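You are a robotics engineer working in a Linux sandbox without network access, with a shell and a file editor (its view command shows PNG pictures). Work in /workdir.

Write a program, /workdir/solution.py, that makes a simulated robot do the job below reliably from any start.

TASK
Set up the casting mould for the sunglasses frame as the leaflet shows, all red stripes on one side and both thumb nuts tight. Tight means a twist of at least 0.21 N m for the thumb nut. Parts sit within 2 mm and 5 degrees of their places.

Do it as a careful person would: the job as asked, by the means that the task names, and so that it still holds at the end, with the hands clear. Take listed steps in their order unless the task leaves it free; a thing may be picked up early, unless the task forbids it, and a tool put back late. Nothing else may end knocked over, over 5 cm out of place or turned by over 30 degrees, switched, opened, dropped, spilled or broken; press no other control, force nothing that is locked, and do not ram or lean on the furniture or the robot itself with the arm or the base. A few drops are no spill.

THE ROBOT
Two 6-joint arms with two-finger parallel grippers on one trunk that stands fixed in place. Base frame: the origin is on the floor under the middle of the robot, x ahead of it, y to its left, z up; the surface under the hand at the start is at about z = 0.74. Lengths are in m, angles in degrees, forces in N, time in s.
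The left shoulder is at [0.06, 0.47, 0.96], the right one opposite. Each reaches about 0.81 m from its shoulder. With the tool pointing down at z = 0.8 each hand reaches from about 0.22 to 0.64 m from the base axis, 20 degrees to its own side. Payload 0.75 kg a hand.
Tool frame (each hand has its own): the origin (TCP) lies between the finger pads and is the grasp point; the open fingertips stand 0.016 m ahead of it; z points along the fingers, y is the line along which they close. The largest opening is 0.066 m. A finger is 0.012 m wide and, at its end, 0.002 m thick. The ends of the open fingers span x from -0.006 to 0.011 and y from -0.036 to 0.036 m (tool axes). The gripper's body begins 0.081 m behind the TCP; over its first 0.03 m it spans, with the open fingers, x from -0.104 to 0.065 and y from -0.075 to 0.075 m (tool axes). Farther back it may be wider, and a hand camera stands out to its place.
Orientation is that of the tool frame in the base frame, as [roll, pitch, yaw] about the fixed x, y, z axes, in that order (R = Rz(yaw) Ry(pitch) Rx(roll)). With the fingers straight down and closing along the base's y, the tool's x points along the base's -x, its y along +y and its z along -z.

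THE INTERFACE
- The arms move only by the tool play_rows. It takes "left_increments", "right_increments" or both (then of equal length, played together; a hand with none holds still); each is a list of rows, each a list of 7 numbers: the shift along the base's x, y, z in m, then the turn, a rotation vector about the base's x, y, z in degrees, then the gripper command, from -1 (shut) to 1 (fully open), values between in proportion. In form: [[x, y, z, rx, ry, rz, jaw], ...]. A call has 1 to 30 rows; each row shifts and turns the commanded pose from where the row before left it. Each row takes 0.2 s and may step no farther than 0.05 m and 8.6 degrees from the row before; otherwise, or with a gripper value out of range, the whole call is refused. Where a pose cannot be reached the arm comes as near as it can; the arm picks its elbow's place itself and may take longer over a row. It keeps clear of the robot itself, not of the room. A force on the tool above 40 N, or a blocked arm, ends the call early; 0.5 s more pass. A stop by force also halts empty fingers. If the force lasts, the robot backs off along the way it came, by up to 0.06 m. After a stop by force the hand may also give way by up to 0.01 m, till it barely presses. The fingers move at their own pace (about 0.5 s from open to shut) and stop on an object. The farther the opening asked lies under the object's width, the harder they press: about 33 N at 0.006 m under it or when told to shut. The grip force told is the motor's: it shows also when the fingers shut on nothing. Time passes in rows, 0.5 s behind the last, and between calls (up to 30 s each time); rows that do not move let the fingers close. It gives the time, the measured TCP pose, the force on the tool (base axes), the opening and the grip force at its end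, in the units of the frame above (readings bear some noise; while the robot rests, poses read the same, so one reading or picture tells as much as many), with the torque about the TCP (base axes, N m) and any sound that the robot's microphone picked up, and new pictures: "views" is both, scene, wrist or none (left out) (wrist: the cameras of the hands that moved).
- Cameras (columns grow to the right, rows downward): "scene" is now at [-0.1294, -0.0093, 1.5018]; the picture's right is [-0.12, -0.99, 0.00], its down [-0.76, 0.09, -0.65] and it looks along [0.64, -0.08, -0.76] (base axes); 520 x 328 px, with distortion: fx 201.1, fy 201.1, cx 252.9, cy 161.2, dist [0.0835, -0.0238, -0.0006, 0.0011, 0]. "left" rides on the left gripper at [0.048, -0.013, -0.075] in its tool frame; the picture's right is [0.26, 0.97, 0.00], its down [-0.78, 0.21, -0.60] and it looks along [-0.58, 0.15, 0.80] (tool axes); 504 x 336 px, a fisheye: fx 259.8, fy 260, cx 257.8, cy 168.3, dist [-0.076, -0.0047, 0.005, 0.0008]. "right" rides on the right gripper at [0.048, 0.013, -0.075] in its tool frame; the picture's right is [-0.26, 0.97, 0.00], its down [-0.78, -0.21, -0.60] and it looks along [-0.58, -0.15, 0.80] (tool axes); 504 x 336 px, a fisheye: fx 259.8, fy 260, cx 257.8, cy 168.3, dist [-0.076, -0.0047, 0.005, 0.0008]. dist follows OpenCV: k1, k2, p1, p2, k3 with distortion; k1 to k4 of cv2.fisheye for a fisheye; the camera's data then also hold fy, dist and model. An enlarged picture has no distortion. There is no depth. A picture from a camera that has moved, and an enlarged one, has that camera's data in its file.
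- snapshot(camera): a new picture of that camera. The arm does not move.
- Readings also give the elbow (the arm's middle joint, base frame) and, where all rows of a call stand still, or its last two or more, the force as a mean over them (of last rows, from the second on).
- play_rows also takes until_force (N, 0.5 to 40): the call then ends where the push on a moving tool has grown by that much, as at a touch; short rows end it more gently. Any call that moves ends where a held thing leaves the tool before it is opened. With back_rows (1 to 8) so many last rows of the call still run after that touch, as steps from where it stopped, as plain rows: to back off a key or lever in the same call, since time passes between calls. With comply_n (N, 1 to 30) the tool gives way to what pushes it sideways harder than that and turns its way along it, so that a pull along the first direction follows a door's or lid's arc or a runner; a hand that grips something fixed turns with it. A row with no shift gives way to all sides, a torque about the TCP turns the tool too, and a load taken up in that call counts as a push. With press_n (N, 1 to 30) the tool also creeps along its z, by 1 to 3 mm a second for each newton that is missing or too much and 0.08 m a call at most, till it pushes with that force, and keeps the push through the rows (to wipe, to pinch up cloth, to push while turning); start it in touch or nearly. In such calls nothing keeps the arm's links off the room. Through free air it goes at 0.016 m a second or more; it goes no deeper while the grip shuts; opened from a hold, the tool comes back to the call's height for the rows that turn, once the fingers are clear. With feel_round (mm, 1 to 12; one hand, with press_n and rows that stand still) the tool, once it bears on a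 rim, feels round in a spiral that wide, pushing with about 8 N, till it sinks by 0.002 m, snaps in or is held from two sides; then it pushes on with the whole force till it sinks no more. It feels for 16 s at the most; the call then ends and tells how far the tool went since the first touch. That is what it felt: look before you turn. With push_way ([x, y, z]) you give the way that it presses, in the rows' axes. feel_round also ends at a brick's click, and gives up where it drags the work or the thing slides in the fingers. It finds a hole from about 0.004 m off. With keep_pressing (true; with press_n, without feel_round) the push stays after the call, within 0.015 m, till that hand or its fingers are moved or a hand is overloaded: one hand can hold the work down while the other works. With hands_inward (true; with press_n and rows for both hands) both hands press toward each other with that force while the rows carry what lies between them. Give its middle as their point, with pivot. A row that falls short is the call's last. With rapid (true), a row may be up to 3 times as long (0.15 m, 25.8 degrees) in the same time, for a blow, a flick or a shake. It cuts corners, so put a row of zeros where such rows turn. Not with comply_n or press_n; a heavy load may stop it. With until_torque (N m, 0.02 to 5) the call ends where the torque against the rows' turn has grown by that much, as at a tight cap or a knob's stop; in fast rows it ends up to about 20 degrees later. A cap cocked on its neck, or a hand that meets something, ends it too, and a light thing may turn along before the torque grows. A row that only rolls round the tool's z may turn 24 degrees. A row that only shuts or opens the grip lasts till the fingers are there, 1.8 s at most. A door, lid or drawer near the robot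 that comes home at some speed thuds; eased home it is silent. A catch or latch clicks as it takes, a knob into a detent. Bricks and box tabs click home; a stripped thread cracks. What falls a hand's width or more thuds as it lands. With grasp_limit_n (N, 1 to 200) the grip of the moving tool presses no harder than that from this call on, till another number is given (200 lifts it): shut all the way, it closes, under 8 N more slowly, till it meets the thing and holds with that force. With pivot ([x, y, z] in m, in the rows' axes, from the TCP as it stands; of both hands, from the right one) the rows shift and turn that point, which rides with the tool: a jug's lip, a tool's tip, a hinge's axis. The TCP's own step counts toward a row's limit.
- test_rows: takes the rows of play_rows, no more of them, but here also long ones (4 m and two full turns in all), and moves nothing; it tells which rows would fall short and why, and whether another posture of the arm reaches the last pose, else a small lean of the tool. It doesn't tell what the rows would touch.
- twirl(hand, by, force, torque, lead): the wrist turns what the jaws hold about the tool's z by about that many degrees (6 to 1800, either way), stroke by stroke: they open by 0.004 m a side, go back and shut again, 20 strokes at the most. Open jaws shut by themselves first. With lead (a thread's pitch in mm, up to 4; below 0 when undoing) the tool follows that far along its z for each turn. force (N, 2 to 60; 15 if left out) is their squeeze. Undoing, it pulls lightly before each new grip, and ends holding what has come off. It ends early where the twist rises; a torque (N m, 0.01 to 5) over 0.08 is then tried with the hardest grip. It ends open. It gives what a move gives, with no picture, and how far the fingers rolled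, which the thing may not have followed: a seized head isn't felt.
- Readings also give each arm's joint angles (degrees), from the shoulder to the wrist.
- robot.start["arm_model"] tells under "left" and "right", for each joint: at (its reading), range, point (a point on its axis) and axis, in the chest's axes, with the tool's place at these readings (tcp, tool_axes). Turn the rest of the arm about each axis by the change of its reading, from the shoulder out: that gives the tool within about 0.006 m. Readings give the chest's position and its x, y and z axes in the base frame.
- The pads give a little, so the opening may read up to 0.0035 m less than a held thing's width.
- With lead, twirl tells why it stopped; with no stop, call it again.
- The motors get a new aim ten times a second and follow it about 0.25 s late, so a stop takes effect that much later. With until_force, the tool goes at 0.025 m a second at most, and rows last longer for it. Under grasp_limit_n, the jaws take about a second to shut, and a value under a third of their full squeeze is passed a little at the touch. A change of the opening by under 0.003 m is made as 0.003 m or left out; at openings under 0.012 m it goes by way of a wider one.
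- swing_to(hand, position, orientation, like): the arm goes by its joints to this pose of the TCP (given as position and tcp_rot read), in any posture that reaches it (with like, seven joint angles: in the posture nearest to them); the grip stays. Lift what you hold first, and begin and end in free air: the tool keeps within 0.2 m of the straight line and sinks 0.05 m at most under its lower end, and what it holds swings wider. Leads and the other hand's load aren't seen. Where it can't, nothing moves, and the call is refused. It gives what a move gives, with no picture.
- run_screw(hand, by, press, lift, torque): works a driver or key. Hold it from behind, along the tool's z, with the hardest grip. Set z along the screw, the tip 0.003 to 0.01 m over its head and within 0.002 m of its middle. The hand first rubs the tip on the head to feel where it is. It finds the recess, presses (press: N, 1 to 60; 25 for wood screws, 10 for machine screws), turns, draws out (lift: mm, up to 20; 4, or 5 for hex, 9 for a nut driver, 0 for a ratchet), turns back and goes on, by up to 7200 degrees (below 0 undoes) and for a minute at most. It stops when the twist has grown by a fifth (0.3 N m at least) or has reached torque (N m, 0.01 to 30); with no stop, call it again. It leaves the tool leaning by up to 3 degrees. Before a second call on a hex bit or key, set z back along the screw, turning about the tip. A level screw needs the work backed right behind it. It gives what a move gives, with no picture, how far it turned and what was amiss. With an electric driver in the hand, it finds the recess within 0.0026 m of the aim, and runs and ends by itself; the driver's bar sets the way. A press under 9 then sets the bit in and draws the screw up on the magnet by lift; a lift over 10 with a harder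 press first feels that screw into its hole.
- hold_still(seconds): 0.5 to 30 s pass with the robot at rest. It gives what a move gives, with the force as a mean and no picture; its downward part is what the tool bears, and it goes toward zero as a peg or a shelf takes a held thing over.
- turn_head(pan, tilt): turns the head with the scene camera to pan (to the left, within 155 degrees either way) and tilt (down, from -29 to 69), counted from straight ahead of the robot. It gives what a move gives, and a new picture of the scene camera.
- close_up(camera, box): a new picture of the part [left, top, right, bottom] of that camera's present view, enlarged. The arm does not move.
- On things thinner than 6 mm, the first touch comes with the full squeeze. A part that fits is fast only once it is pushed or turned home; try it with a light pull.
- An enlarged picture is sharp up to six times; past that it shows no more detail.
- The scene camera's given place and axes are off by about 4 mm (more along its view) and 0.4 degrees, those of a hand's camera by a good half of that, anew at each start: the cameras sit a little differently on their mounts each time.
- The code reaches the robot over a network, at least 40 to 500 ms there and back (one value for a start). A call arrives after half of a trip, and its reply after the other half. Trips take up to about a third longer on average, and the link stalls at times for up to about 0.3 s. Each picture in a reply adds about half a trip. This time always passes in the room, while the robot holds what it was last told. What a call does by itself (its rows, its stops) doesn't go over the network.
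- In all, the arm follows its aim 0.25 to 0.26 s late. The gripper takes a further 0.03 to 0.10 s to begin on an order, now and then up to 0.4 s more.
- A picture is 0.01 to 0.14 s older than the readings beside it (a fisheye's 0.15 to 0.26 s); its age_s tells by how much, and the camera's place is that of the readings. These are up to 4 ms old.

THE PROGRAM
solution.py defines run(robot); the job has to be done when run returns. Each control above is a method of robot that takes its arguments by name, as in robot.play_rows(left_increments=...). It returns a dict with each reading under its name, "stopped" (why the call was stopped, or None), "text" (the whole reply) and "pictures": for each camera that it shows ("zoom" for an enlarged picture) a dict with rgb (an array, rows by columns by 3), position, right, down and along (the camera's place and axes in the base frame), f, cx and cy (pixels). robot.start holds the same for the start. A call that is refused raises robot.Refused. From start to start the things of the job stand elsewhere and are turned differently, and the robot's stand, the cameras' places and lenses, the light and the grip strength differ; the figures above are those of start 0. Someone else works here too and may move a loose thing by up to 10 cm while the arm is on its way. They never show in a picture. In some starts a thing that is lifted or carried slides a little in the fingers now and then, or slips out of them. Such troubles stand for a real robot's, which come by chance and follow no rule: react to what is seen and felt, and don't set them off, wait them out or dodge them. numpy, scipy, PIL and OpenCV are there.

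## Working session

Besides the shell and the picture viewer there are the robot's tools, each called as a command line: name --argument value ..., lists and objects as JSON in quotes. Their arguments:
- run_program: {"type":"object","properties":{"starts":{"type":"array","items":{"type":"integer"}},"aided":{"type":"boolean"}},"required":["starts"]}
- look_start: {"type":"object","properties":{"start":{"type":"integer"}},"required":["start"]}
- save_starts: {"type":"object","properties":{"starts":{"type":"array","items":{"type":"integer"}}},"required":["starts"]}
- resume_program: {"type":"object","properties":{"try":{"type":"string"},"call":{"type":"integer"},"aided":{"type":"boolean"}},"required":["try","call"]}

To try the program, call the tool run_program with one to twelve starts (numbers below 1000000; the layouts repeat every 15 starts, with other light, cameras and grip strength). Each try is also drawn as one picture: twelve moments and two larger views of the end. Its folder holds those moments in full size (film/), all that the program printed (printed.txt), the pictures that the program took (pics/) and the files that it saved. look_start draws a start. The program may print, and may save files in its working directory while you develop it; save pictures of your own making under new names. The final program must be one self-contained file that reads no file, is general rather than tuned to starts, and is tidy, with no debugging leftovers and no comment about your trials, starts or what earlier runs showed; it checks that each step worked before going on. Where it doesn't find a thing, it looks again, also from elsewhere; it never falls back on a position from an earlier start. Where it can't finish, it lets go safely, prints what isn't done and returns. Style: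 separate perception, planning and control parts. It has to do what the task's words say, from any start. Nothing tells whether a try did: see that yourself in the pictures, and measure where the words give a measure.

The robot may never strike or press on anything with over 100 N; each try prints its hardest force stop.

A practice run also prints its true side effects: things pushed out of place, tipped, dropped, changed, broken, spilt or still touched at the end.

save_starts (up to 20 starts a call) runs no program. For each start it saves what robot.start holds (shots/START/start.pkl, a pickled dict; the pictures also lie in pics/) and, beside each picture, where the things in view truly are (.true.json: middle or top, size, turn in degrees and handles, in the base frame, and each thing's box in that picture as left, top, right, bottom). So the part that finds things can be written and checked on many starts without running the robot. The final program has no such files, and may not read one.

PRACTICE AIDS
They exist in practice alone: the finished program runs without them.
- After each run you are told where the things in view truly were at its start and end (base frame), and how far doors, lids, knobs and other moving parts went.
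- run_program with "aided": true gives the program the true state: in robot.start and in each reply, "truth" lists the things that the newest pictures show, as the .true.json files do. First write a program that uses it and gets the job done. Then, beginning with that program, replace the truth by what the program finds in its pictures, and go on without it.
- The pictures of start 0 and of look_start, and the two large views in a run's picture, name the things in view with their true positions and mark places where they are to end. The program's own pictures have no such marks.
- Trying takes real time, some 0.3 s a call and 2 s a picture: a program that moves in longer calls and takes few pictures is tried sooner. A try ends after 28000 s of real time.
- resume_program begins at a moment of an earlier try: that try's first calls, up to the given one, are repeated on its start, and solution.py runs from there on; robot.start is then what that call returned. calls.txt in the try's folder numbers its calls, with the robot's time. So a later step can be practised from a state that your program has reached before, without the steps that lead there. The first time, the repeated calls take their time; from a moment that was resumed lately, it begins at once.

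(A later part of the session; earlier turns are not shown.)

```bash
cd /workdir && wc -l src/*.py && cat src/i_job.py
```

```text
   236 src/a_base.py
   129 src/b_solid.py
   203 src/c_parts.py
   309 src/d_vision.py
   214 src/e_survey.py
   309 src/f_plan.py
   156 src/g_control.py
   204 src/h_place.py
   301 src/i_job.py
   281 src/j_job.py
  2342 total


# How a part that does not go on is led round while it is pushed: each round's radius in mm and its force in N.
# Slender parts would tip over in the fingers, and get only the first three rounds.
FEELING = ((0.7, 3), (1.3, 3), (0.7, 7), (2, 3), (2.8, 3), (0.7, 14))
PUSHING = ((0.6, 4), (0.6, 9), (0.6, 16))


class Load:
    """A part in a hand: the grip that took it and its pose in the tool's frame."""

    def __init__(self, hand, thing, grip, held):
        self.hand, self.thing, self.grip, self.held, self.failures = hand, thing, grip, held, 0

    @property
    def pose(self):
        return self.hand.pose @ self.held

    @property
    def is_held(self):
        return abs(self.hand.width + 1 * MM - self.grip.width) < 3.5 * MM

    def tool_at(self, pose, height=0.0):
        return raised(pose, height) @ inverse(self.held)


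class Handling(Workplace):
    """Taking parts, setting them down and putting them into the mould."""

    def __init__(self, robot):
        super().__init__(robot)
        self.mould_is_lost = False

    def seat(self, step):
        return self.bolster.pose @ frame(None, np.array(step[1:]) * MM)

    def spots(self, thing, keep_free):
        """Where a part may be set down: a small one on the table, a plate on its own rails or those of a plate before it."""
        if thing.kind.large:
            homes = [each.home for each in [thing, *self.mould] if each.home is not None]
            return [pose for pose in homes if clearance([(thing.solid, pose)], self.obstacles(thing), 1 * MM) > 0]
        models = [self.models[side] for side in SIDES]
        return open_spots(models, self.table, [*self.things(thing), *keep_free], thing.solid.radius)

    def plan(self, thing, seat, without=(), keep_free=()):
        kind, obstacles = thing.kind, self.obstacles(thing, *without)
        models, grips = [self.models[side] for side in SIDES], grips_of(kind, settled=True)
        if self.load:
            grip = self.load.grip
            grips = [Grip(inverse(self.load.held), grip.point, grip.line, grip.width, slack=3 * MM), *grips]
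            start = InHand(SIDES.index(self.load.hand.side), grips)
        else:
            start = Station(models, kind, grips_of(kind), thing.pose, obstacles)
        return plan_move(models, kind, grips, start, seat, obstacles, lambda: self.spots(thing, keep_free))

    def look_at(self, hand, thing, pose):
        """A wide and an enlarged picture, the better one for this part first."""
        pictures = [self.cameras.wide(hand.side), self.cameras.close(hand.side, apply(pose, thing.solid.corners), 14)]
        return pictures if thing.kind.large else pictures[::-1]

    def lose(self, thing, why):
        self.loose.remove(thing)
        self.lost[thing.kind] = thing
        raise Trouble("the %s %s" % (thing.kind.name, why))

    def reach(self, hand, goal, point):
        """Lowers the open fingers round something; tells whether they got there."""
        hand.glide(hand.poised(goal, point, 30 * MM * way_in(goal)))
        for height, tolerance in ((19, 1.2), (8, 1.2), (2.5, 1.5), (0, 1.5)):
            hand.settle(shifted(goal, height * MM * way_in(goal)), point, tolerance * MM, free=height > 5)
        self.report("pinch", None, hand.error(goal, point))
        return np.linalg.norm(hand.error(goal, point)[:3]) < 4 * MM

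    def pinch(self, thing, move):
        """Shuts the fingers on a part. Gives the pictures that it was aimed at by."""
        hand, grip = self.hands[move.side], move.grip
        self.park(self.other(hand))
        thing.pose, hand.jaw = move.start, max(grip.opening(8 * MM), 36 * MM)
        above = raised(thing.pose @ grip.pose @ frame(None, (0, 0, -0.022)), 0.018)
        self.travel(hand, raised(above, self.passage(hand).rise(above)), rest=4)
        pictures, stands = self.look_at(hand, thing, thing.pose), abs(thing.pose[2, 2]) > 0.999
        match = fit(pictures, [thing.body], frame(None, thing.middle),
                    FLAT * ([1, 1, 1, 1, 1, 1.5] if stands else [1, 1, 1.5, 6, 6, 2]), self.obstacles(thing))
        if match.support < 0.45:
            self.lose(thing, "is not where it was")
        thing.pose, hand.jaw = match.motion @ thing.pose, grip.opening(3 * MM)
        if not self.reach(hand, thing.pose @ grip.pose, grip.point):
            self.lose(thing, "could not be reached")
        if thing.kind.large and thing.home is None:
            thing.home = thing.pose
        hand.set_jaw(0, rest=4)
        if hand.width > grip.width + 0.3 * MM and not thing.kind.large:
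            raise Trouble("the fingers have shut on something beside the %s" % thing.kind.name)
        self.load = Load(hand, thing, grip, grip.squeezed(inverse(hand.pose) @ thing.pose))
        if not self.load.is_held:
            raise Trouble("the fingers missed the %s" % thing.kind.name)
        return pictures

    def take(self, thing, move):
        self.pinch(thing, move)
        self.load.hand.model.shunned += (self.load.hand.pose,) * (not move.final)
        askew = move.grip.squeezed(inverse(self.load.hand.pose) @ thing.pose, flat=False)
        self.lift()
        self.check_hold(self.look_at(self.load.hand, thing, self.load.pose), askew)

    def lift(self):
        """Raises the load until it is clear of the table, and of the studs if it is on them."""
        load = self.load
        place = apply(inverse(self.bolster.pose), load.pose[:3, 3])
        on_mould = (np.abs(place[:2]) < [0.11, 0.03]).all()
        height = max((STUD_TOP + 12) * MM - place[2], 0) if on_mould else 35 * MM
        load.hand.glide(raised(load.hand.pose, height), 3 * MM, rest=3, free=not on_mould)

    def check_hold(self, pictures, *other_guesses):
        """Sees how the part sits in the fingers, where it may have slid; tells whether that could be made out."""
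        load, options = self.load, []
        if not load.is_held:
            raise Trouble("the %s has slipped out of the fingers" % load.thing.kind.name)
        tool = load.hand.model.true_pose(pictures[0].joints)
        guesses = [(load.held, (1, 0.4, 0.8, 1.5, 3, 1.5), 0.03), (load.held, (3.5, 0.5, 3.5, 2, 8, 2), 0)]
        for held, spread, bonus in guesses + [(held, (2, 0.5, 1.5, 4, 3, 1.5), 0) for held in other_guesses]:
            match = fit(pictures, [(load.thing.solid, tool @ held)], tool @ frame(None, load.grip.point),
                        mm_and_degrees(*spread), self.obstacles(load.thing))
            options.append((match.support + bonus, inverse(tool) @ match.motion @ tool @ held))
        support, held = max(options, key=lambda option: option[0])
        load.held = held if support > 0.5 else load.held
        return support > 0.5

    def let_go(self, pose):
        hand, self.load.thing.pose = self.load.hand, pose
        hand.ease()
        self.load = None
        self.withdraw(hand)

    def withdraw(self, hand):
        hand.set_jaw(max(hand.width + 7 * MM, 12.5 * MM), rest=3)
        hand.glide(shifted(hand.pose, 35 * MM * way_in(hand.pose)), 3 * MM, rest=3)

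    def put_down(self, pose):
        load = self.load
        self.travel(load.hand, load.hand.poised(load.tool_at(pose), load.grip.point, 30 * MM * UP), rest=3)
        seen = self.check_hold(self.look_at(load.hand, load.thing, load.pose))
        for height in (18, 9, 4, 1, -2):
            load.hand.nudge(load.tool_at(pose, height * MM), load.grip.point, free=height > 2)
        self.let_go(shifted(pose, (load.pose[:3, 3] - pose[:3, 3]) * [1, 1, 0]))
        if not seen:
            self.lose(load.thing, "was set down askew")

    def sight_mould(self, pictures, point, *doubtful):
        """Notes where the mould stands. Gives the motion from there to where these pictures show its uppermost plate."""
        parts, anchor = [thing for thing in self.mould if thing not in doubtful], frame(None, point)
        if self.load:
            self.load.thing.pose = self.load.pose
        others, pictures = self.obstacles(*parts), sorted(pictures, key=lambda picture: picture.focal[0])
        bodies = [thing.body for thing in parts]
        whole = fit(pictures, bodies, anchor, FLAT * [1, 1, 2, 1, 1, 0.6], others)
        if whole.support < 0.64:
            wider = fit(pictures, bodies, anchor, FLAT * [4, 4, 2, 1, 1, 2.5], others)
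            whole = max(whole, wider, key=lambda match: match.support)
        if whole.support < 0.5:
            self.mould_is_lost = True
            raise Trouble("the mould is not where it was")
        plate = next((thing for thing in parts[::-1] if thing.kind in (CAVITY, COVER)), self.bolster)
        others += [(thing.solid, whole.motion @ thing.pose) for thing in parts if thing is not plate]
        match = align(pictures, [(plate.solid, whole.motion @ plate.pose)], anchor, FLAT / [3, 3, 1, 2, 2, 5], (4, 2), others)
        back = inverse(self.move_mould(whole.motion, point))
        return whole.motion @ back, match.motion @ whole.motion @ back

    def insert(self, step, turn):
        """Puts the load into its place, turned as planned."""
        load = self.load
        hand, thing, kind = load.hand, load.thing, load.thing.kind
        foot = kind.solid.middle * [1, 1, 0] + UP * kind.height * (turn[2, 2] < 0)
        mouth = shifted(load.tool_at(self.seat(step) @ turn, kind.entry), -0.065 * self.bolster.pose[:3, 1] * kind.large)
        self.travel(hand, hand.poised(mouth, apply(load.held, foot), 26 * MM * UP))
        hand.nudge(raised(mouth, 15 * MM), apply(load.held, foot), rest=4)
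        pictures = self.look_at(hand, thing, load.pose)
        if not self.check_hold(pictures):
            raise Trouble("the %s is not to be made out in the fingers" % kind.name)
        seen = self.sight_mould(pictures, apply(raised(self.seat(step) @ turn, kind.entry), foot))[kind not in (BAR, WASHER, NUT)]
        goal, tip = load.tool_at(seen @ self.seat(step) @ turn), apply(load.held, foot)
        poised = hand.poised(raised(goal, kind.entry / 2), tip, (kind.entry / 2 + 14 * MM) * UP)
        if np.abs(hand.error(poised, tip) / np.repeat([6 * MM, 1 * DEG], 3)).max() > 1:
            hand.glide(poised)
        end = max(THREAD * (kind is NUT), self.headroom(goal))
        level, goal = self.sink(hand, goal, tip, kind.entry, end)
        if level > (kind.slip + 2 * MM if kind.large else end + 2.5 * MM):
            raise Trouble("the %s does not go into its place" % kind.name)
        self.leave(step, turn, raised(goal, end))

    def headroom(self, goal):
        """How far above its goal the hand has to stop, lest the fingertips meet the mould."""
        load = self.load
        return next((height for height in np.arange(0, load.thing.kind.slip, 1 * MM) if clearance(
            hand_bodies(raised(goal, height), load.hand.width), self.obstacles(load.thing), 1 * MM) > 0), load.thing.kind.slip)

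    def sink(self, hand, goal, tip, entry, end):
        """Lowers a part from the mouth of its place, feeling about where it does not go on.

        Gives the height at which it has stopped, and the goal as the place has guided it.
        """
        hand.nudge(raised(goal, entry + 8 * MM), tip)
        hand.settle(raised(goal, entry + 3.5 * MM), tip, 0.4 * MM)
        self.report("near", None, hand.error(raised(goal, entry), tip))
        level, feeling = entry, FEELING if self.load.thing.kind.solid.radius > 0.025 else FEELING[:3]
        while level > end + 1.5 * MM:
            needed = max(level - 2.2 * MM, end + 1.5 * MM)
            hand.nudge(raised(goal, max(level - (4 if level > entry - 3 * MM else 7) * MM, end - 1 * MM)), tip, free=False)
            self.report("sink", None, hand.error(goal, tip))
            for radius, force in feeling if hand.error(goal, tip)[2] > end + 3.5 * MM else PUSHING:
                if hand.error(goal, tip)[2] > needed:
                    hand.bear([shifted(goal, offset) for offset in ring(0, radius * MM, 10) + [0]], tip, force)
                    self.report("bear", None, radius, force, hand.error(goal, tip))
            level = hand.error(goal, tip)[2]
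            if level > needed:
                return level, goal
            goal = shifted(goal, hand.error(goal, tip)[:3] * [0.3, 0.3, 0])
        hand.bear([goal], tip, 4)
        self.report("home", None, hand.error(goal, tip))
        return hand.error(goal, tip)[2], goal

    def leave(self, step, turn, goal):
        """Lets go of a part in its place. It would wedge if the fingers still drew it aside."""
        hand, thing, point = self.load.hand, self.load.thing, self.load.grip.point
        for _ in range(0 if thing.kind.large else 4):
            if np.hypot(*hand.error(goal, point)[:2]) > 0.6 * MM:
                hand.bear([goal], point, 2)
                self.report("centre", None, hand.error(goal, point))
        self.let_go(self.load.pose)
        self.confirm(hand, thing, step, turn)

    def confirm(self, hand, thing, step, turn):
        """Counts a part as being in its place, unless a look shows otherwise."""
        self.loose.remove(thing)
        self.mould.append(thing)
        thing.pose = raised(self.seat(step) @ turn, THREAD * (thing.kind is NUT))
        thing.step, thing.done = step, thing.kind is not NUT
        self.inspect(hand, [thing])
        for model in self.models.values():
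            model.shunned = ()

    def turn_at(self, step, thing):
        """Of the turns that leave a part alike, the one that it would have in its place."""
        return max(thing.kind.alike, key=lambda turn: np.sum((self.seat(step) @ turn * thing.pose)[:3, :3]))

    def set_upright(self, thing, move, step):
        """Rights a part that leans in its place. If it is wedged there, pulling it out would lift the plate."""
        seen = self.sight_mould(self.pinch(thing, move), thing.middle)[1]
        turn = self.turn_at(step, thing)
        goal = self.load.tool_at(seen @ self.seat(step) @ turn)
        beyond = shifted(goal, -1.2 * MM * unit(self.load.hand.error(goal, move.grip.point)[:3] * [1, 1, 0]))
        self.load.hand.bear([goal, beyond, beyond, beyond, goal], move.grip.point, 1)
        self.leave(step, turn, goal)

    def study(self, hand, thing):
        """Pictures of a part in the mould, with their camera's pose in the mould's own frame."""
        pictures = self.look_at(hand, thing, thing.pose)
        seen = self.sight_mould(pictures, thing.middle, thing)[1]
        back = inverse(seen @ self.bolster.pose)
        return [Picture(picture.data, back @ picture.pose, carried(back, picture.blockers)) for picture in pictures]

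    def measure(self, pictures, thing, doubt=1):
        """A part's pose in the mould, what share of its tolerance it is off its place, and the match that tells so.

        Plates and washers have more leeway: the studs hold them in place, and the nuts will press them flat.
        """
        back = inverse(self.bolster.pose)
        foot = frame(None, apply(back, thing.middle) - UP * thing.kind.height / 2)
        match = fit(pictures, carried(back, [thing.body]), foot, doubt * mm_and_degrees(0.5, 0.5, 2, 3, 3, 1.5),
                    carried(back, self.obstacles(thing)))
        pose = self.bolster.pose @ match.motion @ back @ thing.pose
        off, lean = apply(pose, thing.solid.corners) - apply(thing.pose, thing.solid.corners), np.hypot(*match.motion[:2, 2])
        self.report("seat", thing, "side %.1f high %.1f..%.1f lean %.1f" % (np.linalg.norm(off[:, :2], axis=1).max() / MM, off[:, 2].min() / MM, off[:, 2].max() / MM, lean / DEG), match, len(pictures))
        share = max(np.linalg.norm(off[:, :2], axis=1).max() / (2 * MM), off[:, 2].max() / (2 * MM), lean / (3 * DEG))
        return pose, share / (2 if thing.kind.large or thing.kind is WASHER else 1), match

    def inspect(self, hand, things):
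        """Looks at parts in the mould, in doubt from several sides. One that is not in its place counts as loose again."""
        if Passage(hand.model, OPEN, [], self.obstacles()).room(hand.q, 3 * MM) >= 3 * MM:
            hand.set_jaw(OPEN, rest=3)
        views, findings = {thing: [] for thing in things}, {}
        for _ in itertools.chain([None], self.look_round(hand, [np.mean([thing.middle for thing in things], axis=0)] * 3, 0.15)):
            for thing in list(views):
                views[thing][:0] = self.study(hand, thing)
                findings[thing] = _, off, match = self.measure(views[thing], thing)
                if off < 0.75 and match.support > 0.6 and match.count > 25:
                    del views[thing], findings[thing]
            if not views:
                return
        for thing, (pose, off, match) in findings.items():
            is_hidden, is_there = match.count <= 10, match.support > 0.45
            if is_hidden or is_there and off < 1 + 0.2 * thing.faults:
                continue
            if not is_there:
                pose, _, match = self.measure(views[thing], thing, doubt=4)
            self.mould.remove(thing)
            self.loose.append(thing)
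            thing.pose, thing.step, thing.done, thing.faults = pose, None, False, thing.faults + 1
            if not is_there and match.support < 0.55:
                self.lose(thing, "is not to be seen in its place")
            raise Trouble("the %s does not sit right" % thing.kind.name)
```

```bash
cd /workdir && cat src/f_plan.py
```

```text
# ======================================================================================
# Planning
# ======================================================================================

def clearance(bodies, obstacles, limit):
    """The least distance between the bodies and the obstacles or the table, up to the limit."""
    if obstacles:
        middles = np.array([apply(pose, solid.middle) for solid, pose in obstacles])
        radii = np.array([solid.radius for solid, _ in obstacles])
    for solid, pose in bodies:
        corners = apply(pose, solid.corners)
        limit = min(limit, corners[:, 2].min() - TABLE)
        near = np.linalg.norm(middles - apply(pose, solid.middle), axis=1) - radii - solid.radius < limit if obstacles else ()
        for (other, place), close in zip(obstacles, near):
            if close and limit > 0:
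                there = apply(inverse(place), corners)
                apart = np.maximum(there.min(0) - other.boxes[:, 1], other.boxes[:, 0] - there.max(0)).max(1).min()
                if apart < limit:
                    limit = other.distance(there, limit)
                    limit = solid.distance(apply(inverse(pose) @ place, other.cloud), limit)
    return limit


def arm_bodies(model, q, width):
    points, _, tool = model.true_chain(q)
    along = unit(points[2] - points[3])
    across = unit(np.cross(UP, along))
    return hand_bodies(tool, width, PALM) + [(FOREARM, frame(np.c_[across, np.cross(along, across), along], points[3])),
                                             (UPPER_ARM, frame(rot_z(q[0]) @ rot_y(q[1]), model.shoulder))]


class Grip:
    """The tool's pose in a part's frame, the point that pinches, and the line along which the part is so wide.

    A grip that has been taken is never just as planned, and may come nearer the table by its slack.
    """

    def __init__(self, pose, point, line, width, cost=0.0, slack=0.0):
        self.pose, self.point, self.line, self.width, self.cost, self.slack = pose, point, line, width, cost, slack

    def squeezed(self, held, flat=True):
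        """The part's pose in the tool's frame, once the fingers have centred it and, as a rule, laid it flat against them."""
        place = apply(held, apply(self.pose, self.point))
        turn = rotation(np.cross(held[:3, :3] @ self.line, [0, 1, 0]) * flat)
        return frame(turn, place * [1, 0, 1]) @ frame(None, -place) @ held

    def opening(self, spare):
        return np.clip(self.width + 2 * spare, 12.5 * MM, OPEN)


@functools.cache
def grips_of(kind, settled=False):
    """Each pinch, pitched all round the line along which the fingers close, with their middle or a corner.

    A pinch close to a part's underside would hold only its edge from that side, and is left out.
    A hand may come rolled to one side to reach farther; once lifted, the part settles flat against the fingers.
    """
    grips = []
    pitches = np.r_[-180:-60:10, -60:61:5, 70:180:10] * DEG
    swaps, offsets = (0, 1) if len(kind.turns) == 1 else (0,), (0,) if kind.large else (0, -2.5, 2.5)
    for (rank, (place, bearing, width)), pitch, roll, swapped, along in itertools.product(
            enumerate(kind.pinches), pitches, kind.rolls, swaps, offsets):
        square = rot_z(bearing * DEG - np.pi / 2 + np.pi * swapped)
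        axes = square @ rot_x(0 if settled else roll * DEG) @ rot_y(np.pi + pitch)
        point = PINCH + [along * MM, 0, 0]
        if np.cos(pitch) > 0 or place[2] > 2.5:
            grips.append(Grip(frame(axes, np.array(place) * MM - axes @ point), point, square[:, 1], width * MM,
                              0.08 * rank + 0.1 * abs(along) + 0.06 * abs(roll) + 0.2 * np.sin(pitch) ** 2))
    return grips


def strain(model, poses):
    """How awkward tool poses are for an arm; without end where it can't take them."""
    q = model.joints_for(poses)
    leeway = model.leeway(q)
    cost = (np.maximum(1 - leeway / (np.array([10, 10, 25, 40, 20, 25]) * DEG), 0) ** 2).sum(-1) + (q[..., 3] / 2) ** 2
    grazing = np.maximum(0.9 + poses[..., 2, :3] @ unit(PINCH - model.given_mount[:3, 3]), 0)
    cost += 0.6 * (1 + poses[..., 2, 2]) + 3 * poses[..., 2, 1] ** 2 + 2 * grazing ** 2
    for pose in model.shunned:
        near = np.linalg.norm(poses[..., :3, 3] - pose[:3, 3], axis=-1) < 0.09
        cost += 0.5 * near * np.exp((np.sum(poses[..., :3, :3] * pose[:3, :3], axis=(-2, -1)) - 3) / (25 * DEG) ** 2)
    return np.where(leeway.min(-1) > 0, cost, np.inf)


def way_in(tool):
    """The steepest way up between the fingers."""
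    return unit(UP - tool[2, 1] * tool[:3, 1])


class Station:
    """Every way in which either hand can hold a part at one place, each with its cost. Room is checked on demand.

    The hand comes from `lift` above the place, and need not go lower than `slip` above it.
    """

    def __init__(self, models, kind, grips, pose, obstacles, lift=40 * MM, slip=0.0, spare=3 * MM):
        self.models, self.grips, self.poses, self.obstacles = models, grips, pose @ kind.alike, obstacles
        self.lift, self.slip, self.spare, self.checked = lift, slip, spare, set()
        holds = np.array([grip.pose for grip in grips])
        upward = np.einsum("ai,gij->gaj", self.poses[:, 2], holds)
        upward[..., 3] += np.array([grip.slack for grip in grips])[:, None]
        usable = (upward[..., 2] < -0.45) & (np.abs(upward[..., 1]) < 0.55)
        usable[usable] = (upward[usable] @ np.c_[PALM.corners, np.ones(len(PALM.corners))].T).min(1) > TABLE + 2 * MM
        grip, turn = np.nonzero(usable)
        tools = self.poses[turn] @ holds[grip]
        self.costs = np.full((len(models), *usable.shape), np.inf, np.float32)
        for costs, model in zip(self.costs, models):
            costs[usable] = 0.7 * strain(model, tools) + 0.3 * strain(model, raised(tools, lift))

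    def is_sound(self, arm, grip):
        """Whether the cheapest hold with this arm and grip is known to have room; if not, it is looked into."""
        index = arm, grip, self.costs[arm, grip].argmin()
        if index in self.checked:
            return True
        model, tool, room = self.models[arm], self.poses[index[2]] @ self.grips[grip].pose, 3 * MM
        for height in (self.slip or self.grips[grip].slack, 0.2 * self.lift, 0.5 * self.lift, self.lift):
            if room > 0:
                q = model.joints_for(shifted(tool, height * way_in(tool)))
                room = clearance(arm_bodies(model, q, self.grips[grip].opening(self.spare)), self.obstacles, room)
        if room < 0.3 * MM:
            self.costs[index] = np.inf
        else:
            self.costs[index] += 0.8 * (1 - room / (3 * MM)) ** 2 + 1.5 * self.catches(tool, self.grips[grip])
        self.checked.add(index)
        return False

    def catches(self, tool, grip):
        """Whether the fingers, if they come a little low, would shut on what the part rests on."""
        shut, wide = (clearance(hand_bodies(raised(tool, self.slip - 1.5 * MM), width, None), self.obstacles, 1 * MM)
                      for width in (grip.width - 1.4 * MM, grip.opening(self.spare)))
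        return shut < 0 < wide

    def pose_for(self, arm, grip):
        return self.poses[self.costs[arm, grip].argmin()]


class InHand(Station):
    """A part that one hand already holds, by the first of the grips."""

    def __init__(self, arm, grips):
        self.grips, self.poses, self.costs = grips, np.eye(4)[None], np.full((2, len(grips), 1), np.inf, np.float32)
        self.costs[arm, 0] = 0

    def is_sound(self, arm, grip):
        return True


class Move:
    """A part's way from one place to the next in one grip."""

    def __init__(self, side, grip, start, end, final, cost):
        self.side, self.grip, self.start, self.end, self.final, self.cost = side, grip, start, end, final, cost


def cheapest_path(costs):
    """The cheapest way from the first stop to the second, with its cost."""
    total, before = dijkstra(np.where(np.isfinite(costs), costs, 0), indices=0, return_predecessors=True)
    path = [1]
    while np.isfinite(total[1]) and path[0] != 0:
        path.insert(0, before[path[0]])
    return path, total[1]


def first_move(stations):
    """The first move on the cheapest way from the first station to the second, by way of the others."""
    grips = stations[0].grips
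    extra = np.tile([grip.cost + 0.6 for grip in grips], 2).astype(np.float32)
    holds = np.array([station.costs.min(2).ravel() for station in stations])
    legs = np.array([(holds + (hold + extra)).min(1) for hold in holds])
    while True:
        path, cost = cheapest_path(legs)
        if not np.isfinite(cost):
            return None
        choices = [divmod((holds[a] + holds[b] + extra).argmin(), len(grips)) for a, b in zip(path, path[1:])]
        doubtful = next((stop for leg, choice in enumerate(choices) for stop in path[leg:leg + 2]
                         if not stations[stop].is_sound(*choice)), None)
        if doubtful is None:
            arm, grip = choices[0]
            return Move(SIDES[arm], grips[grip], *(stations[stop].pose_for(arm, grip) for stop in path[:2]), len(path) == 2, cost)
        holds[doubtful] = stations[doubtful].costs.min(2).ravel()
        legs[doubtful] = legs[:, doubtful] = (holds + (holds[doubtful] + extra)).min(1)


def open_spots(models, table, things, radius):
    """Places on the table with room to set a part down and take it anew, for both hands and for each."""
    taken = np.zeros(table.CELLS, bool)
    for thing in things:
        taken |= table.covered_by(apply(thing.pose, thing.solid.corners))
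    room, rim = (ndimage.distance_transform_edt(free) * table.CELL for free in (~taken, table.top))
    room = np.minimum(room, rim + 25 * MM) * (rim > radius + 25 * MM)
    merit = np.interp(room - radius, [0, 0.012, 0.05], [-1, 0.012, 0.05]) - 0.3 * np.maximum(0.33 - table.places[..., 0], 0)
    spots = []
    for near, arms in (((0.33, -0.02), [0, 1]), ((0.35, -0.14), [0]), ((0.38, -0.42), [0]), ((0.35, 0.1), [1])):
        reach = np.max([np.linalg.norm(table.places - models[arm].shoulder[:2], axis=-1) for arm in arms], axis=0)
        cost = 0.2 * np.linalg.norm((table.places - near) * [0.5, 1], axis=-1) + 0.5 * np.maximum(reach - 0.56, 0)
        spots.append(table.places.reshape(-1, 2)[(merit - cost).argmax()])
    return spots


def plan_move(models, kind, grips, start, seat, obstacles, spots):
    """The next move on a part's way to its seat, or without a seat to one of the spots."""

    def stop_at(spot, rest, yaw):
        station = Station(models, kind, grips, flat_frame(*spot, TABLE, yaw) @ rest, obstacles)
        station.costs += 0.15 + 0.6 * (seat is None and rest[2, 2] < 0.99)
        return station

    def stops():
        if kind.large:
            return [Station(models, kind, grips, pose, obstacles) for pose in spots()]
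        return [stop_at(spot, rest, yaw) for spot in spots() for rest in kind.rests
                for yaw in np.arange(0, 360, 360 if kind.round and abs(rest[2, 2]) > 0.99 else 20) * DEG]

    if seat is None:
        moves = [first_move([start, stop]) for stop in stops()]
        return min(filter(None, moves), key=lambda move: move.cost, default=None)
    ends = [start, Station(models, kind, grips, seat, obstacles, kind.entry + 20 * MM, kind.slip, 2.5 * MM)]
    move = None if kind.large else first_move(ends)
    return move if move and move.cost < 3 else first_move(ends + stops())


def turning_stroke(models, nut, obstacles):
    """The arm, and the poses of the tool in the nut's frame, for a clockwise turn of up to 320 degrees."""
    step, options = 7.5 * DEG, []
    upright = -np.arctan2(PINCH[0], PINCH[2] + ArmModel.HAND)
    for model, lean in itertools.product(models, upright + np.array([0, 10, -10, 17, -17, 25, -25, 33, -33]) * DEG):
        axes = [rot_z(-step * k) @ rot_y(np.pi + lean) for k in range(96)]
        holds = np.array([frame(each, UP * (1.5 + 5 * abs(np.sin(lean))) * MM - each @ PINCH) for each in axes])
        q = model.joints_for(nut @ holds)
        free = (model.leeway(q) > np.array([3, 2, 9, 60, 12, 5]) * DEG).all(1) & (np.abs(q - np.roll(q, 1, 0)).max(1) < 4 * step)
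        for k in np.flatnonzero(free[:48]):
            free[k::48] = clearance(arm_bodies(model, q[k], 40 * MM), obstacles, 0.5 * MM) >= 0.5 * MM
        for run in ndimage.find_objects(ndimage.label(free)[0]):
            options.append((len(holds[run][:44]) * (1 - abs(lean) / (50 * DEG)), model.side, holds[run][:44]))
    merit, *stroke = max(options, key=lambda option: option[0], default=[0])
    if merit < 5:
        raise Trouble("no hand can turn the thumb nut")
    return stroke


class Passage:
    """Finds free ways for an arm and for what it carries."""

    ROOM = 18 * MM

    def __init__(self, model, width, carried, obstacles):
        self.model, self.width, self.carried, self.obstacles = model, width, carried, obstacles

    def room(self, q, limit=ROOM):
        bodies = [(solid, self.model.true_pose(q) @ held) for solid, held in self.carried]
        return clearance(arm_bodies(self.model, q, self.width) + bodies, self.obstacles, limit)

    def rise(self, pose):
        """How far the tool has to rise from here to be in the open."""
        best, most = 0.0, -np.inf
        for height in np.arange(0, 0.111, 0.01):
            q = self.model.joints_for(raised(pose, height))
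            room = self.room(q)
            if self.model.leeway(q)[2] > -8 * DEG and room > most + 1 * MM:
                best, most = height, room
            if most >= self.ROOM - 1 * MM:
                break
        return best

    def route(self, start, goal, wanted=ROOM):
        """Joint angles to pass through, with the wanted room where that can be had."""
        ends = [(self.model.forward(q)[:3, 3], 0.8 * self.room(q)) for q in (start, goal)]

        def is_free(q):
            place = self.model.forward(q)[:3, 3]
            needed = min(wanted, *(room + 8 * wanted * np.linalg.norm(place - end) for end, room in ends))
            return needed <= 0 or self.room(q, needed) >= needed

        backs = np.array([(-3, 1, 2), (-7, 3, 4), (-13, 6, 7), (-20, 12, 8), (-30, 22, 8), (-40, 40, 0)]) * DEG
        stops = np.array([start, goal] + [q + [0, shoulder, elbow, 0, wrist, 0] for shoulder, elbow, wrist in backs
                                          for q in (start, goal, (start + goal) / 2)])
        stops[2:] = np.clip(stops[2:], self.model.LOW, self.model.HIGH)
        lengths = np.abs(stops[:, None] - stops) @ [0.7, 0.7, 0.4, 0.25, 0.25, 0.15]
        costs, known = lengths + 0.05, set()
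        while True:
            path, cost = cheapest_path(costs)
            if not np.isfinite(cost):
                if wanted > 5 * MM:
                    return self.route(start, goal, wanted / 2)
                raise Trouble("there is no free way for the %s arm" % self.model.side)
            leg = next((leg for leg in zip(path, path[1:]) if leg not in known), None)
            if leg is None:
                return stops[path[1:]]
            known.add(leg)
            if not all(map(is_free, np.linspace(*stops[list(leg[::-1])], int(lengths[leg] / 0.02) + 3))):
                costs[leg] = np.inf


def viewpoint(model, target, distance, obstacles, chance):
    """A random safe pose of the tool from which its camera has the target in clear view."""
    heading = np.arctan2(*(target - model.shoulder)[1::-1])
    ray = np.array([-0.36, 0.1 if model.side == "left" else -0.1, 0.93])
    for more in np.linspace(0, 0.1, 500):
        turn, lean, spin = chance.uniform([-50, -20, -100], [50, 40, 100]) * DEG
        axes = tool_axes(heading + turn, lean, spin)
        pose = frame(axes, target - axes @ (model.mount[:3, 3] + ray * (distance + more)))
        q = model.joints_for(pose)
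        bodies = arm_bodies(model, q, OPEN)
        if (model.leeway(q).min() > 6 * DEG and abs(q[3]) < 100 * DEG and clearance(bodies, obstacles, 0.04) >= 0.04
                and clearance(bodies, [], 0.1) >= 0.1):
            return pose
    return None
```

```bash
cd /workdir && cat src/j_job.py
```

```text
class Job(Handling):
    """The steps of the leaflet, and what to do when one of them fails."""

    NEAR, ROUND_NUT, TRIES = 0.40, 42 * MM, 24
    is_upset = False

    def in_the_way(self, swept):
        bodies = [(each.solid, raised(each.pose, 1)) for each in swept]
        return [thing for thing in self.loose if clearance([(thing.solid, raised(thing.pose, 1))], bodies, 4 * MM) < 4 * MM]

    def move_aside(self, thing, keep_free):
        move = self.plan(thing, None, keep_free=keep_free)
        if move is None:
            raise Trouble("the %s cannot be put aside" % thing.kind.name)
        self.report("aside", thing, move)
        return move

    def put_aside(self, thing, keep_free=()):
        if not self.load:
            self.take(thing, self.move_aside(thing, keep_free))
        self.put_down(self.move_aside(thing, keep_free).end)

    def pull_near(self):
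        """Draws the bolster towards the robot, so that the hands can work on it nearly upright."""
        start = self.bolster.pose
        edge = self.table.places[self.table.top & (np.abs(self.table.places[..., 1] - start[1, 3]) < 0.13), 0].min()
        goal = flat_frame(max(self.NEAR, edge + 0.065), start[1, 3], TABLE, np.sign(yaw_of(start)) * np.pi / 2)
        if start[0, 3] < goal[0, 3] + 0.025:
            return
        lane = [Thing(self.bolster.solid, pose) for pose in [start, *between(start, goal, 0.04)]]
        for thing in [self.load.thing] if self.load else self.in_the_way(lane):
            self.put_aside(thing, lane)
        holds = [self.reach_stud(arm, [each.pose for each in lane]) for arm in range(2)]
        for hand, _, _ in holds:
            hand.set_jaw(0, rest=4)
        for pose in between(self.bolster.pose, goal, 12 * MM):
            for hand, hold, _ in holds:
                hand.glide(pose @ hold, 3 * MM, free=False)
        right, left = (apply(hand.pose, point) for hand, _, point in holds)
        self.bolster.pose = flat_frame(*(right + left)[:2] / 2, TABLE, np.arctan2(*((left - right) * goal[1, 0])[1::-1]))
        for hand, _, _ in holds:
            hand.ease()
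        for hand, _, _ in holds:
            self.withdraw(hand)
        self.sight_mould([self.cameras.wide("right")], self.bolster.middle)
        self.report("pulled", None, self.bolster.pose[:2, 3] / MM, yaw_of(self.bolster.pose) / DEG)

    def reach_stud(self, arm, lane):
        """Sets the open fingers of one hand round the stud on its side, so that they can follow it along the lane.

        Gives the hand, its pose in the bolster's frame, and the point that pinches.
        """
        hand, grips, start = self.hands[SIDES[arm]], grips_of(STUD_FOOT), lane[0]
        foot = frame(None, np.array([STUD * (2 * arm - 1) * np.sign(start[1, 0]), 0, 14]) * MM)
        passing = [body for pose in lane for body in carried(start @ inverse(pose), self.obstacles(self.bolster))]
        first, *later = (Station([self.models[side] for side in SIDES], STUD_FOOT, grips, pose @ foot,
                                 passing + [self.bolster.body]) for pose in lane)
        first.costs += np.mean([station.costs for station in later], axis=0)
        first.costs[1 - arm] = np.inf
        move = first_move([first, first])
        if move is None:
            raise Trouble("the %s hand does not reach the bolster" % hand.side)
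        self.report("stud", None, move)
        hand.jaw, goal = 36 * MM, move.start @ move.grip.pose
        hold = inverse(start) @ goal
        self.travel(hand, shifted(goal, 65 * MM * way_in(goal)), rest=4)
        self.sight_mould([self.cameras.wide(hand.side)], move.start[:3, 3])
        hand.jaw = move.grip.opening(5 * MM)
        if not self.reach(hand, self.bolster.pose @ hold, move.grip.point):
            raise Trouble("the %s hand does not get round the stud" % hand.side)
        return hand, hold, move.grip.point

    def review(self):
        """Looks over the small parts that stand free on the mould, which a hand may have brushed since they went in."""
        exposed = list(itertools.takewhile(lambda thing: thing.kind not in (None, CAVITY, COVER, BAR, NUT), self.mould[::-1]))
        for hand in self.hands.values():
            things = [thing for thing in exposed if (thing.middle[1] > self.bolster.middle[1] + 0.01) == (hand.side == "left")]
            if things:
                self.park(self.other(hand))
                next(self.look_round(hand, [np.mean([thing.middle for thing in things], axis=0)], 0.15), None)
                self.inspect(hand, things)

    def off_place(self, thing, step):
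        return np.abs(thing.middle - apply(self.seat(step), thing.solid.middle))

    def fetch(self, step):
        """Takes the best part for a step, or clears away what hinders that."""
        kind, seat = step[0], self.seat(step)
        if self.missing(kind):
            self.search_plate(kind) if kind.large else self.search(kind)
        parts = [thing for thing in self.loose if thing.kind is kind]
        if not parts:
            raise Trouble("no %s is to be seen" % kind.name)
        swept = [Thing(kind.solid, raised(seat, height)) for height in np.linspace(0, kind.entry + 10 * MM, 4)]
        hindering = [thing for thing in self.in_the_way(swept) if thing.kind is not kind or kind.large]
        if hindering:
            return self.put_aside(hindering[0], swept)
        if kind.large:
            self.review()
        parts = self.in_the_way(swept) or parts
        options = [(move, thing) for thing in parts if (move := self.plan(thing, seat))]
        if options:
            move, thing = min(options, key=lambda option: option[0].cost)
            self.report("plan", thing, move)
            in_place = self.off_place(thing, step).max() < 3 * MM and abs(thing.pose[2, 2]) > 0.96
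            return self.set_upright(thing, move, step) if in_place and not kind.large else self.take(thing, move)
        for thing, neighbour in itertools.product(parts, self.loose):
            near = np.linalg.norm(thing.middle - neighbour.middle) < 0.08 + neighbour.solid.radius
            if near and neighbour is not thing and self.plan(thing, seat, [neighbour]) and self.plan(neighbour, None):
                return self.put_aside(neighbour)
        self.lose(parts[0], "lies where no hand can take it")

    def deliver(self, step):
        """Brings the load to its place, or to where it can be taken anew."""
        thing = self.load.thing
        move = self.plan(thing, self.seat(step)) if thing.kind is step[0] and self.load.failures < 3 else None
        self.report("replan", thing, move)
        if move is None:
            self.put_aside(thing)
        elif move.final:
            self.insert(step, inverse(self.seat(step)) @ move.end)
        else:
            self.put_down(move.end)

    def sight_nut(self, hand, nut):
        """Sees how far down its stud a nut is. Gives its pose as this hand sees it."""
        pictures, seat = self.look_at(hand, nut, nut.pose), self.seat(nut.step)[2, 3]
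        seen = self.sight_mould(pictures, nut.middle, nut)[0]
        match = fit(pictures, carried(seen, [nut.body]), seen @ nut.pose, FLAT * [0.3, 0.3, 3, 1, 1, 1],
                    carried(seen, self.obstacles(nut)))
        if match.support < 0.5:
            raise Trouble("the thumb nut is not to be seen on its stud")
        height = np.clip((match.motion @ nut.pose)[2, 3] - seat, 0, THREAD)
        nut.pose, nut.snug = raised(self.seat(nut.step), height), nut.snug and height < 1.5 * MM
        self.report("nut", nut, height / MM, self.bolster.pose[:2, 3] / MM, yaw_of(self.bolster.pose) / DEG, match)
        return seen @ nut.pose

    def grip_nut(self, hand):
        hand.set_jaw(0, rest=4)
        if abs(hand.width - 25.5 * MM) > 3 * MM:
            raise Trouble("the fingers missed the thumb nut")

    def tighten(self, nut):
        """Turns a nut on: by a long stroke of the fingertips until it meets its seat, after that by short ones.

        For these the fingers go down astride the bar. Their broad part holds more twist, and the mould cannot swing away.
        """
        nut.pose = raised(self.seat(nut.step), nut.pose[2, 3] - self.seat(nut.step)[2, 3])
        side, holds = turning_stroke([self.models[side] for side in SIDES], nut.pose, self.obstacles(nut))
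        hand, was_snug = self.hands[side], nut.snug
        if was_snug:
            holds = raised(holds[np.abs(holds[2:-2, 1, 1]).argmax():][:5], -8.5 * MM)
        self.report("stroke", nut, side, len(holds), np.arccos(-holds[0][2, 2]) / DEG)
        self.park(self.other(hand))
        hand.jaw = self.ROUND_NUT
        self.travel(hand, raised(nut.pose @ holds[0], (44 if was_snug else 36) * MM), rest=4)
        holds = self.sight_nut(hand, nut) @ holds
        if nut.snug == was_snug:
            if not self.reach(hand, holds[0], PINCH):
                raise Trouble("the fingers do not get round the thumb nut")
            try:
                self.wrench(hand, nut, holds) if nut.snug else self.spin(hand, nut, holds)
            finally:
                hand.set_jaw(self.ROUND_NUT, rest=3)
            self.withdraw(hand)

    def spin(self, hand, nut, holds):
        self.grip_nut(hand)
        path = hand.model.joints_for(holds)
        nut.snug, nut.proofs = bool(hand.follow(path[1:] - path[0] + hand.q, 1, False, until_torque=0.12)), 0
        self.report("turned", nut, nut.snug, hand.torque[2], hand.width, hand.q[5] / DEG)
        hand.ease()

    def wrench(self, hand, nut, holds):
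        """Short, slow strokes, until the twist has been well over what is asked in several of them."""
        for _ in range(4):
            self.grip_nut(hand)
            stroke = hand.pose @ inverse(holds[0]) @ holds
            twists = [hand.roll(goal, PINCH, 6) for goal in stroke[1:]]
            self.report("wrench", nut, np.round(twists, 2), hand.width, hand.error(holds[-1], PINCH), hand.force)
            hand.ease()
            nut.proofs += np.interp(max(twists), [TIGHT, 2 * TIGHT], [0, 1])
            nut.snug, nut.done = max(twists) > 0.6 * TIGHT, nut.proofs > 2.7
            if nut.done:
                return
            hand.set_jaw(self.ROUND_NUT, rest=3)
            hand.roll(stroke[0], PINCH, 2)

    def placed(self, step):
        return next((thing for thing in self.mould if thing.step == step), None)

    def advance(self, step):
        """One action towards a step of the leaflet."""
        if self.load:
            self.deliver(step)
        elif not self.placed(step):
            self.fetch(step)
        elif not self.placed(step).done:
            self.tighten(self.placed(step))

    def recover(self):
        """Gets the hands free after a mishap, and notes what has been dropped or moved."""
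        dropped = self.load if self.load and not self.load.is_held else None
        if dropped:
            dropped.thing.pose, self.load = dropped.pose, None
            self.loose.remove(dropped.thing)
            self.lost[dropped.thing.kind] = dropped.thing
        elif self.load:
            self.load.failures += 1
        for hand in self.hands.values():
            hand.model.shunned += (hand.pose,)
            hand.ease()
            if self.passage(hand).room(hand.q) < 12 * MM:
                self.lift() if self.load and self.load.hand is hand else self.withdraw(hand)
        if self.mould_is_lost:
            self.search_mould()
        self.is_upset = self.mould_is_lost = False
        step = self.steps_left()[0] if dropped else None
        if dropped and dropped.thing.kind is step[0] and self.off_place(dropped.thing, step)[:2].max() < 6 * MM:
            self.loose.append(dropped.thing)
            self.confirm(dropped.hand, dropped.thing, step, self.turn_at(step, dropped.thing))

    def attempt(self, action, *arguments, times=1):
        """Tries an action; tells what went wrong the last time, if it never worked."""
        for _ in range(times):
            try:
                if self.is_upset:
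                    self.recover()
                action(*arguments)
                return None
            except Exception as trouble:
                self.report("TROUBLE", None, trouble)
                print("Setback: %s." % trouble)
                self.is_upset, mishap = True, trouble
        return mishap

    def steps_left(self):
        return [step for step in LEAFLET if not any(thing.step == step and thing.done for thing in self.mould)]

    def prepare(self):
        if trouble := self.attempt(self.survey, times=3):
            raise Trouble(trouble)
        self.report("found", None, *["%s%s%.1f" % (t.kind.name[:5], (t.middle / MM).round(0).astype(int), t.pose[2, 2]) for t in self.loose])
        self.attempt(self.pull_near, times=5)

    def assemble(self):
        """Works through the leaflet. Only a nut that cannot be proved tight does not hold up the steps after it."""
        tries = dict.fromkeys(LEAFLET, 0)
        while steps := [step for step in self.steps_left() if tries[step] <= self.TRIES or not self.placed(step)]:
            if tries[steps[0]] > self.TRIES:
                raise Trouble("the %s does not get to its place" % steps[0][0].name)
            self.report("step" if not self.load else "carry", None, LEAFLET.index(steps[0]), steps[0][0].name)
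            tries[steps[0]] += 1 if self.attempt(self.advance, steps[0]) else 0.5
            if self.placed(LEAFLET[-1]):
                self.attempt(self.review)

    def clear_hands(self):
        """Sets down what is still held, if need be right below, and takes the hands away."""
        if self.load and self.attempt(self.put_aside, self.load.thing) and self.load:
            hand = self.load.hand
            passage = self.passage(hand)
            below = (raised(hand.pose, -depth) for depth in np.arange(0, 1, 2 * MM))
            hand.glide(next(pose for pose in below if passage.room(hand.model.joints_for(pose)) < 2 * MM), 3 * MM, free=False)
            self.let_go(self.load.pose)
        for hand in self.hands.values():
            self.park(hand)


def run(robot):
    job = Job(robot)
    try:
        job.prepare()
        job.assemble()
    except Trouble as trouble:
        print("Stopped: %s." % trouble)
    if job.attempt(job.clear_hands, times=3):
        print("The hands could not be taken clear.")
    for kind, x, y, _ in job.steps_left():
        print("Not done: the %s at (%d, %d) mm on the bolster plate." % (kind.name, x, y))
```

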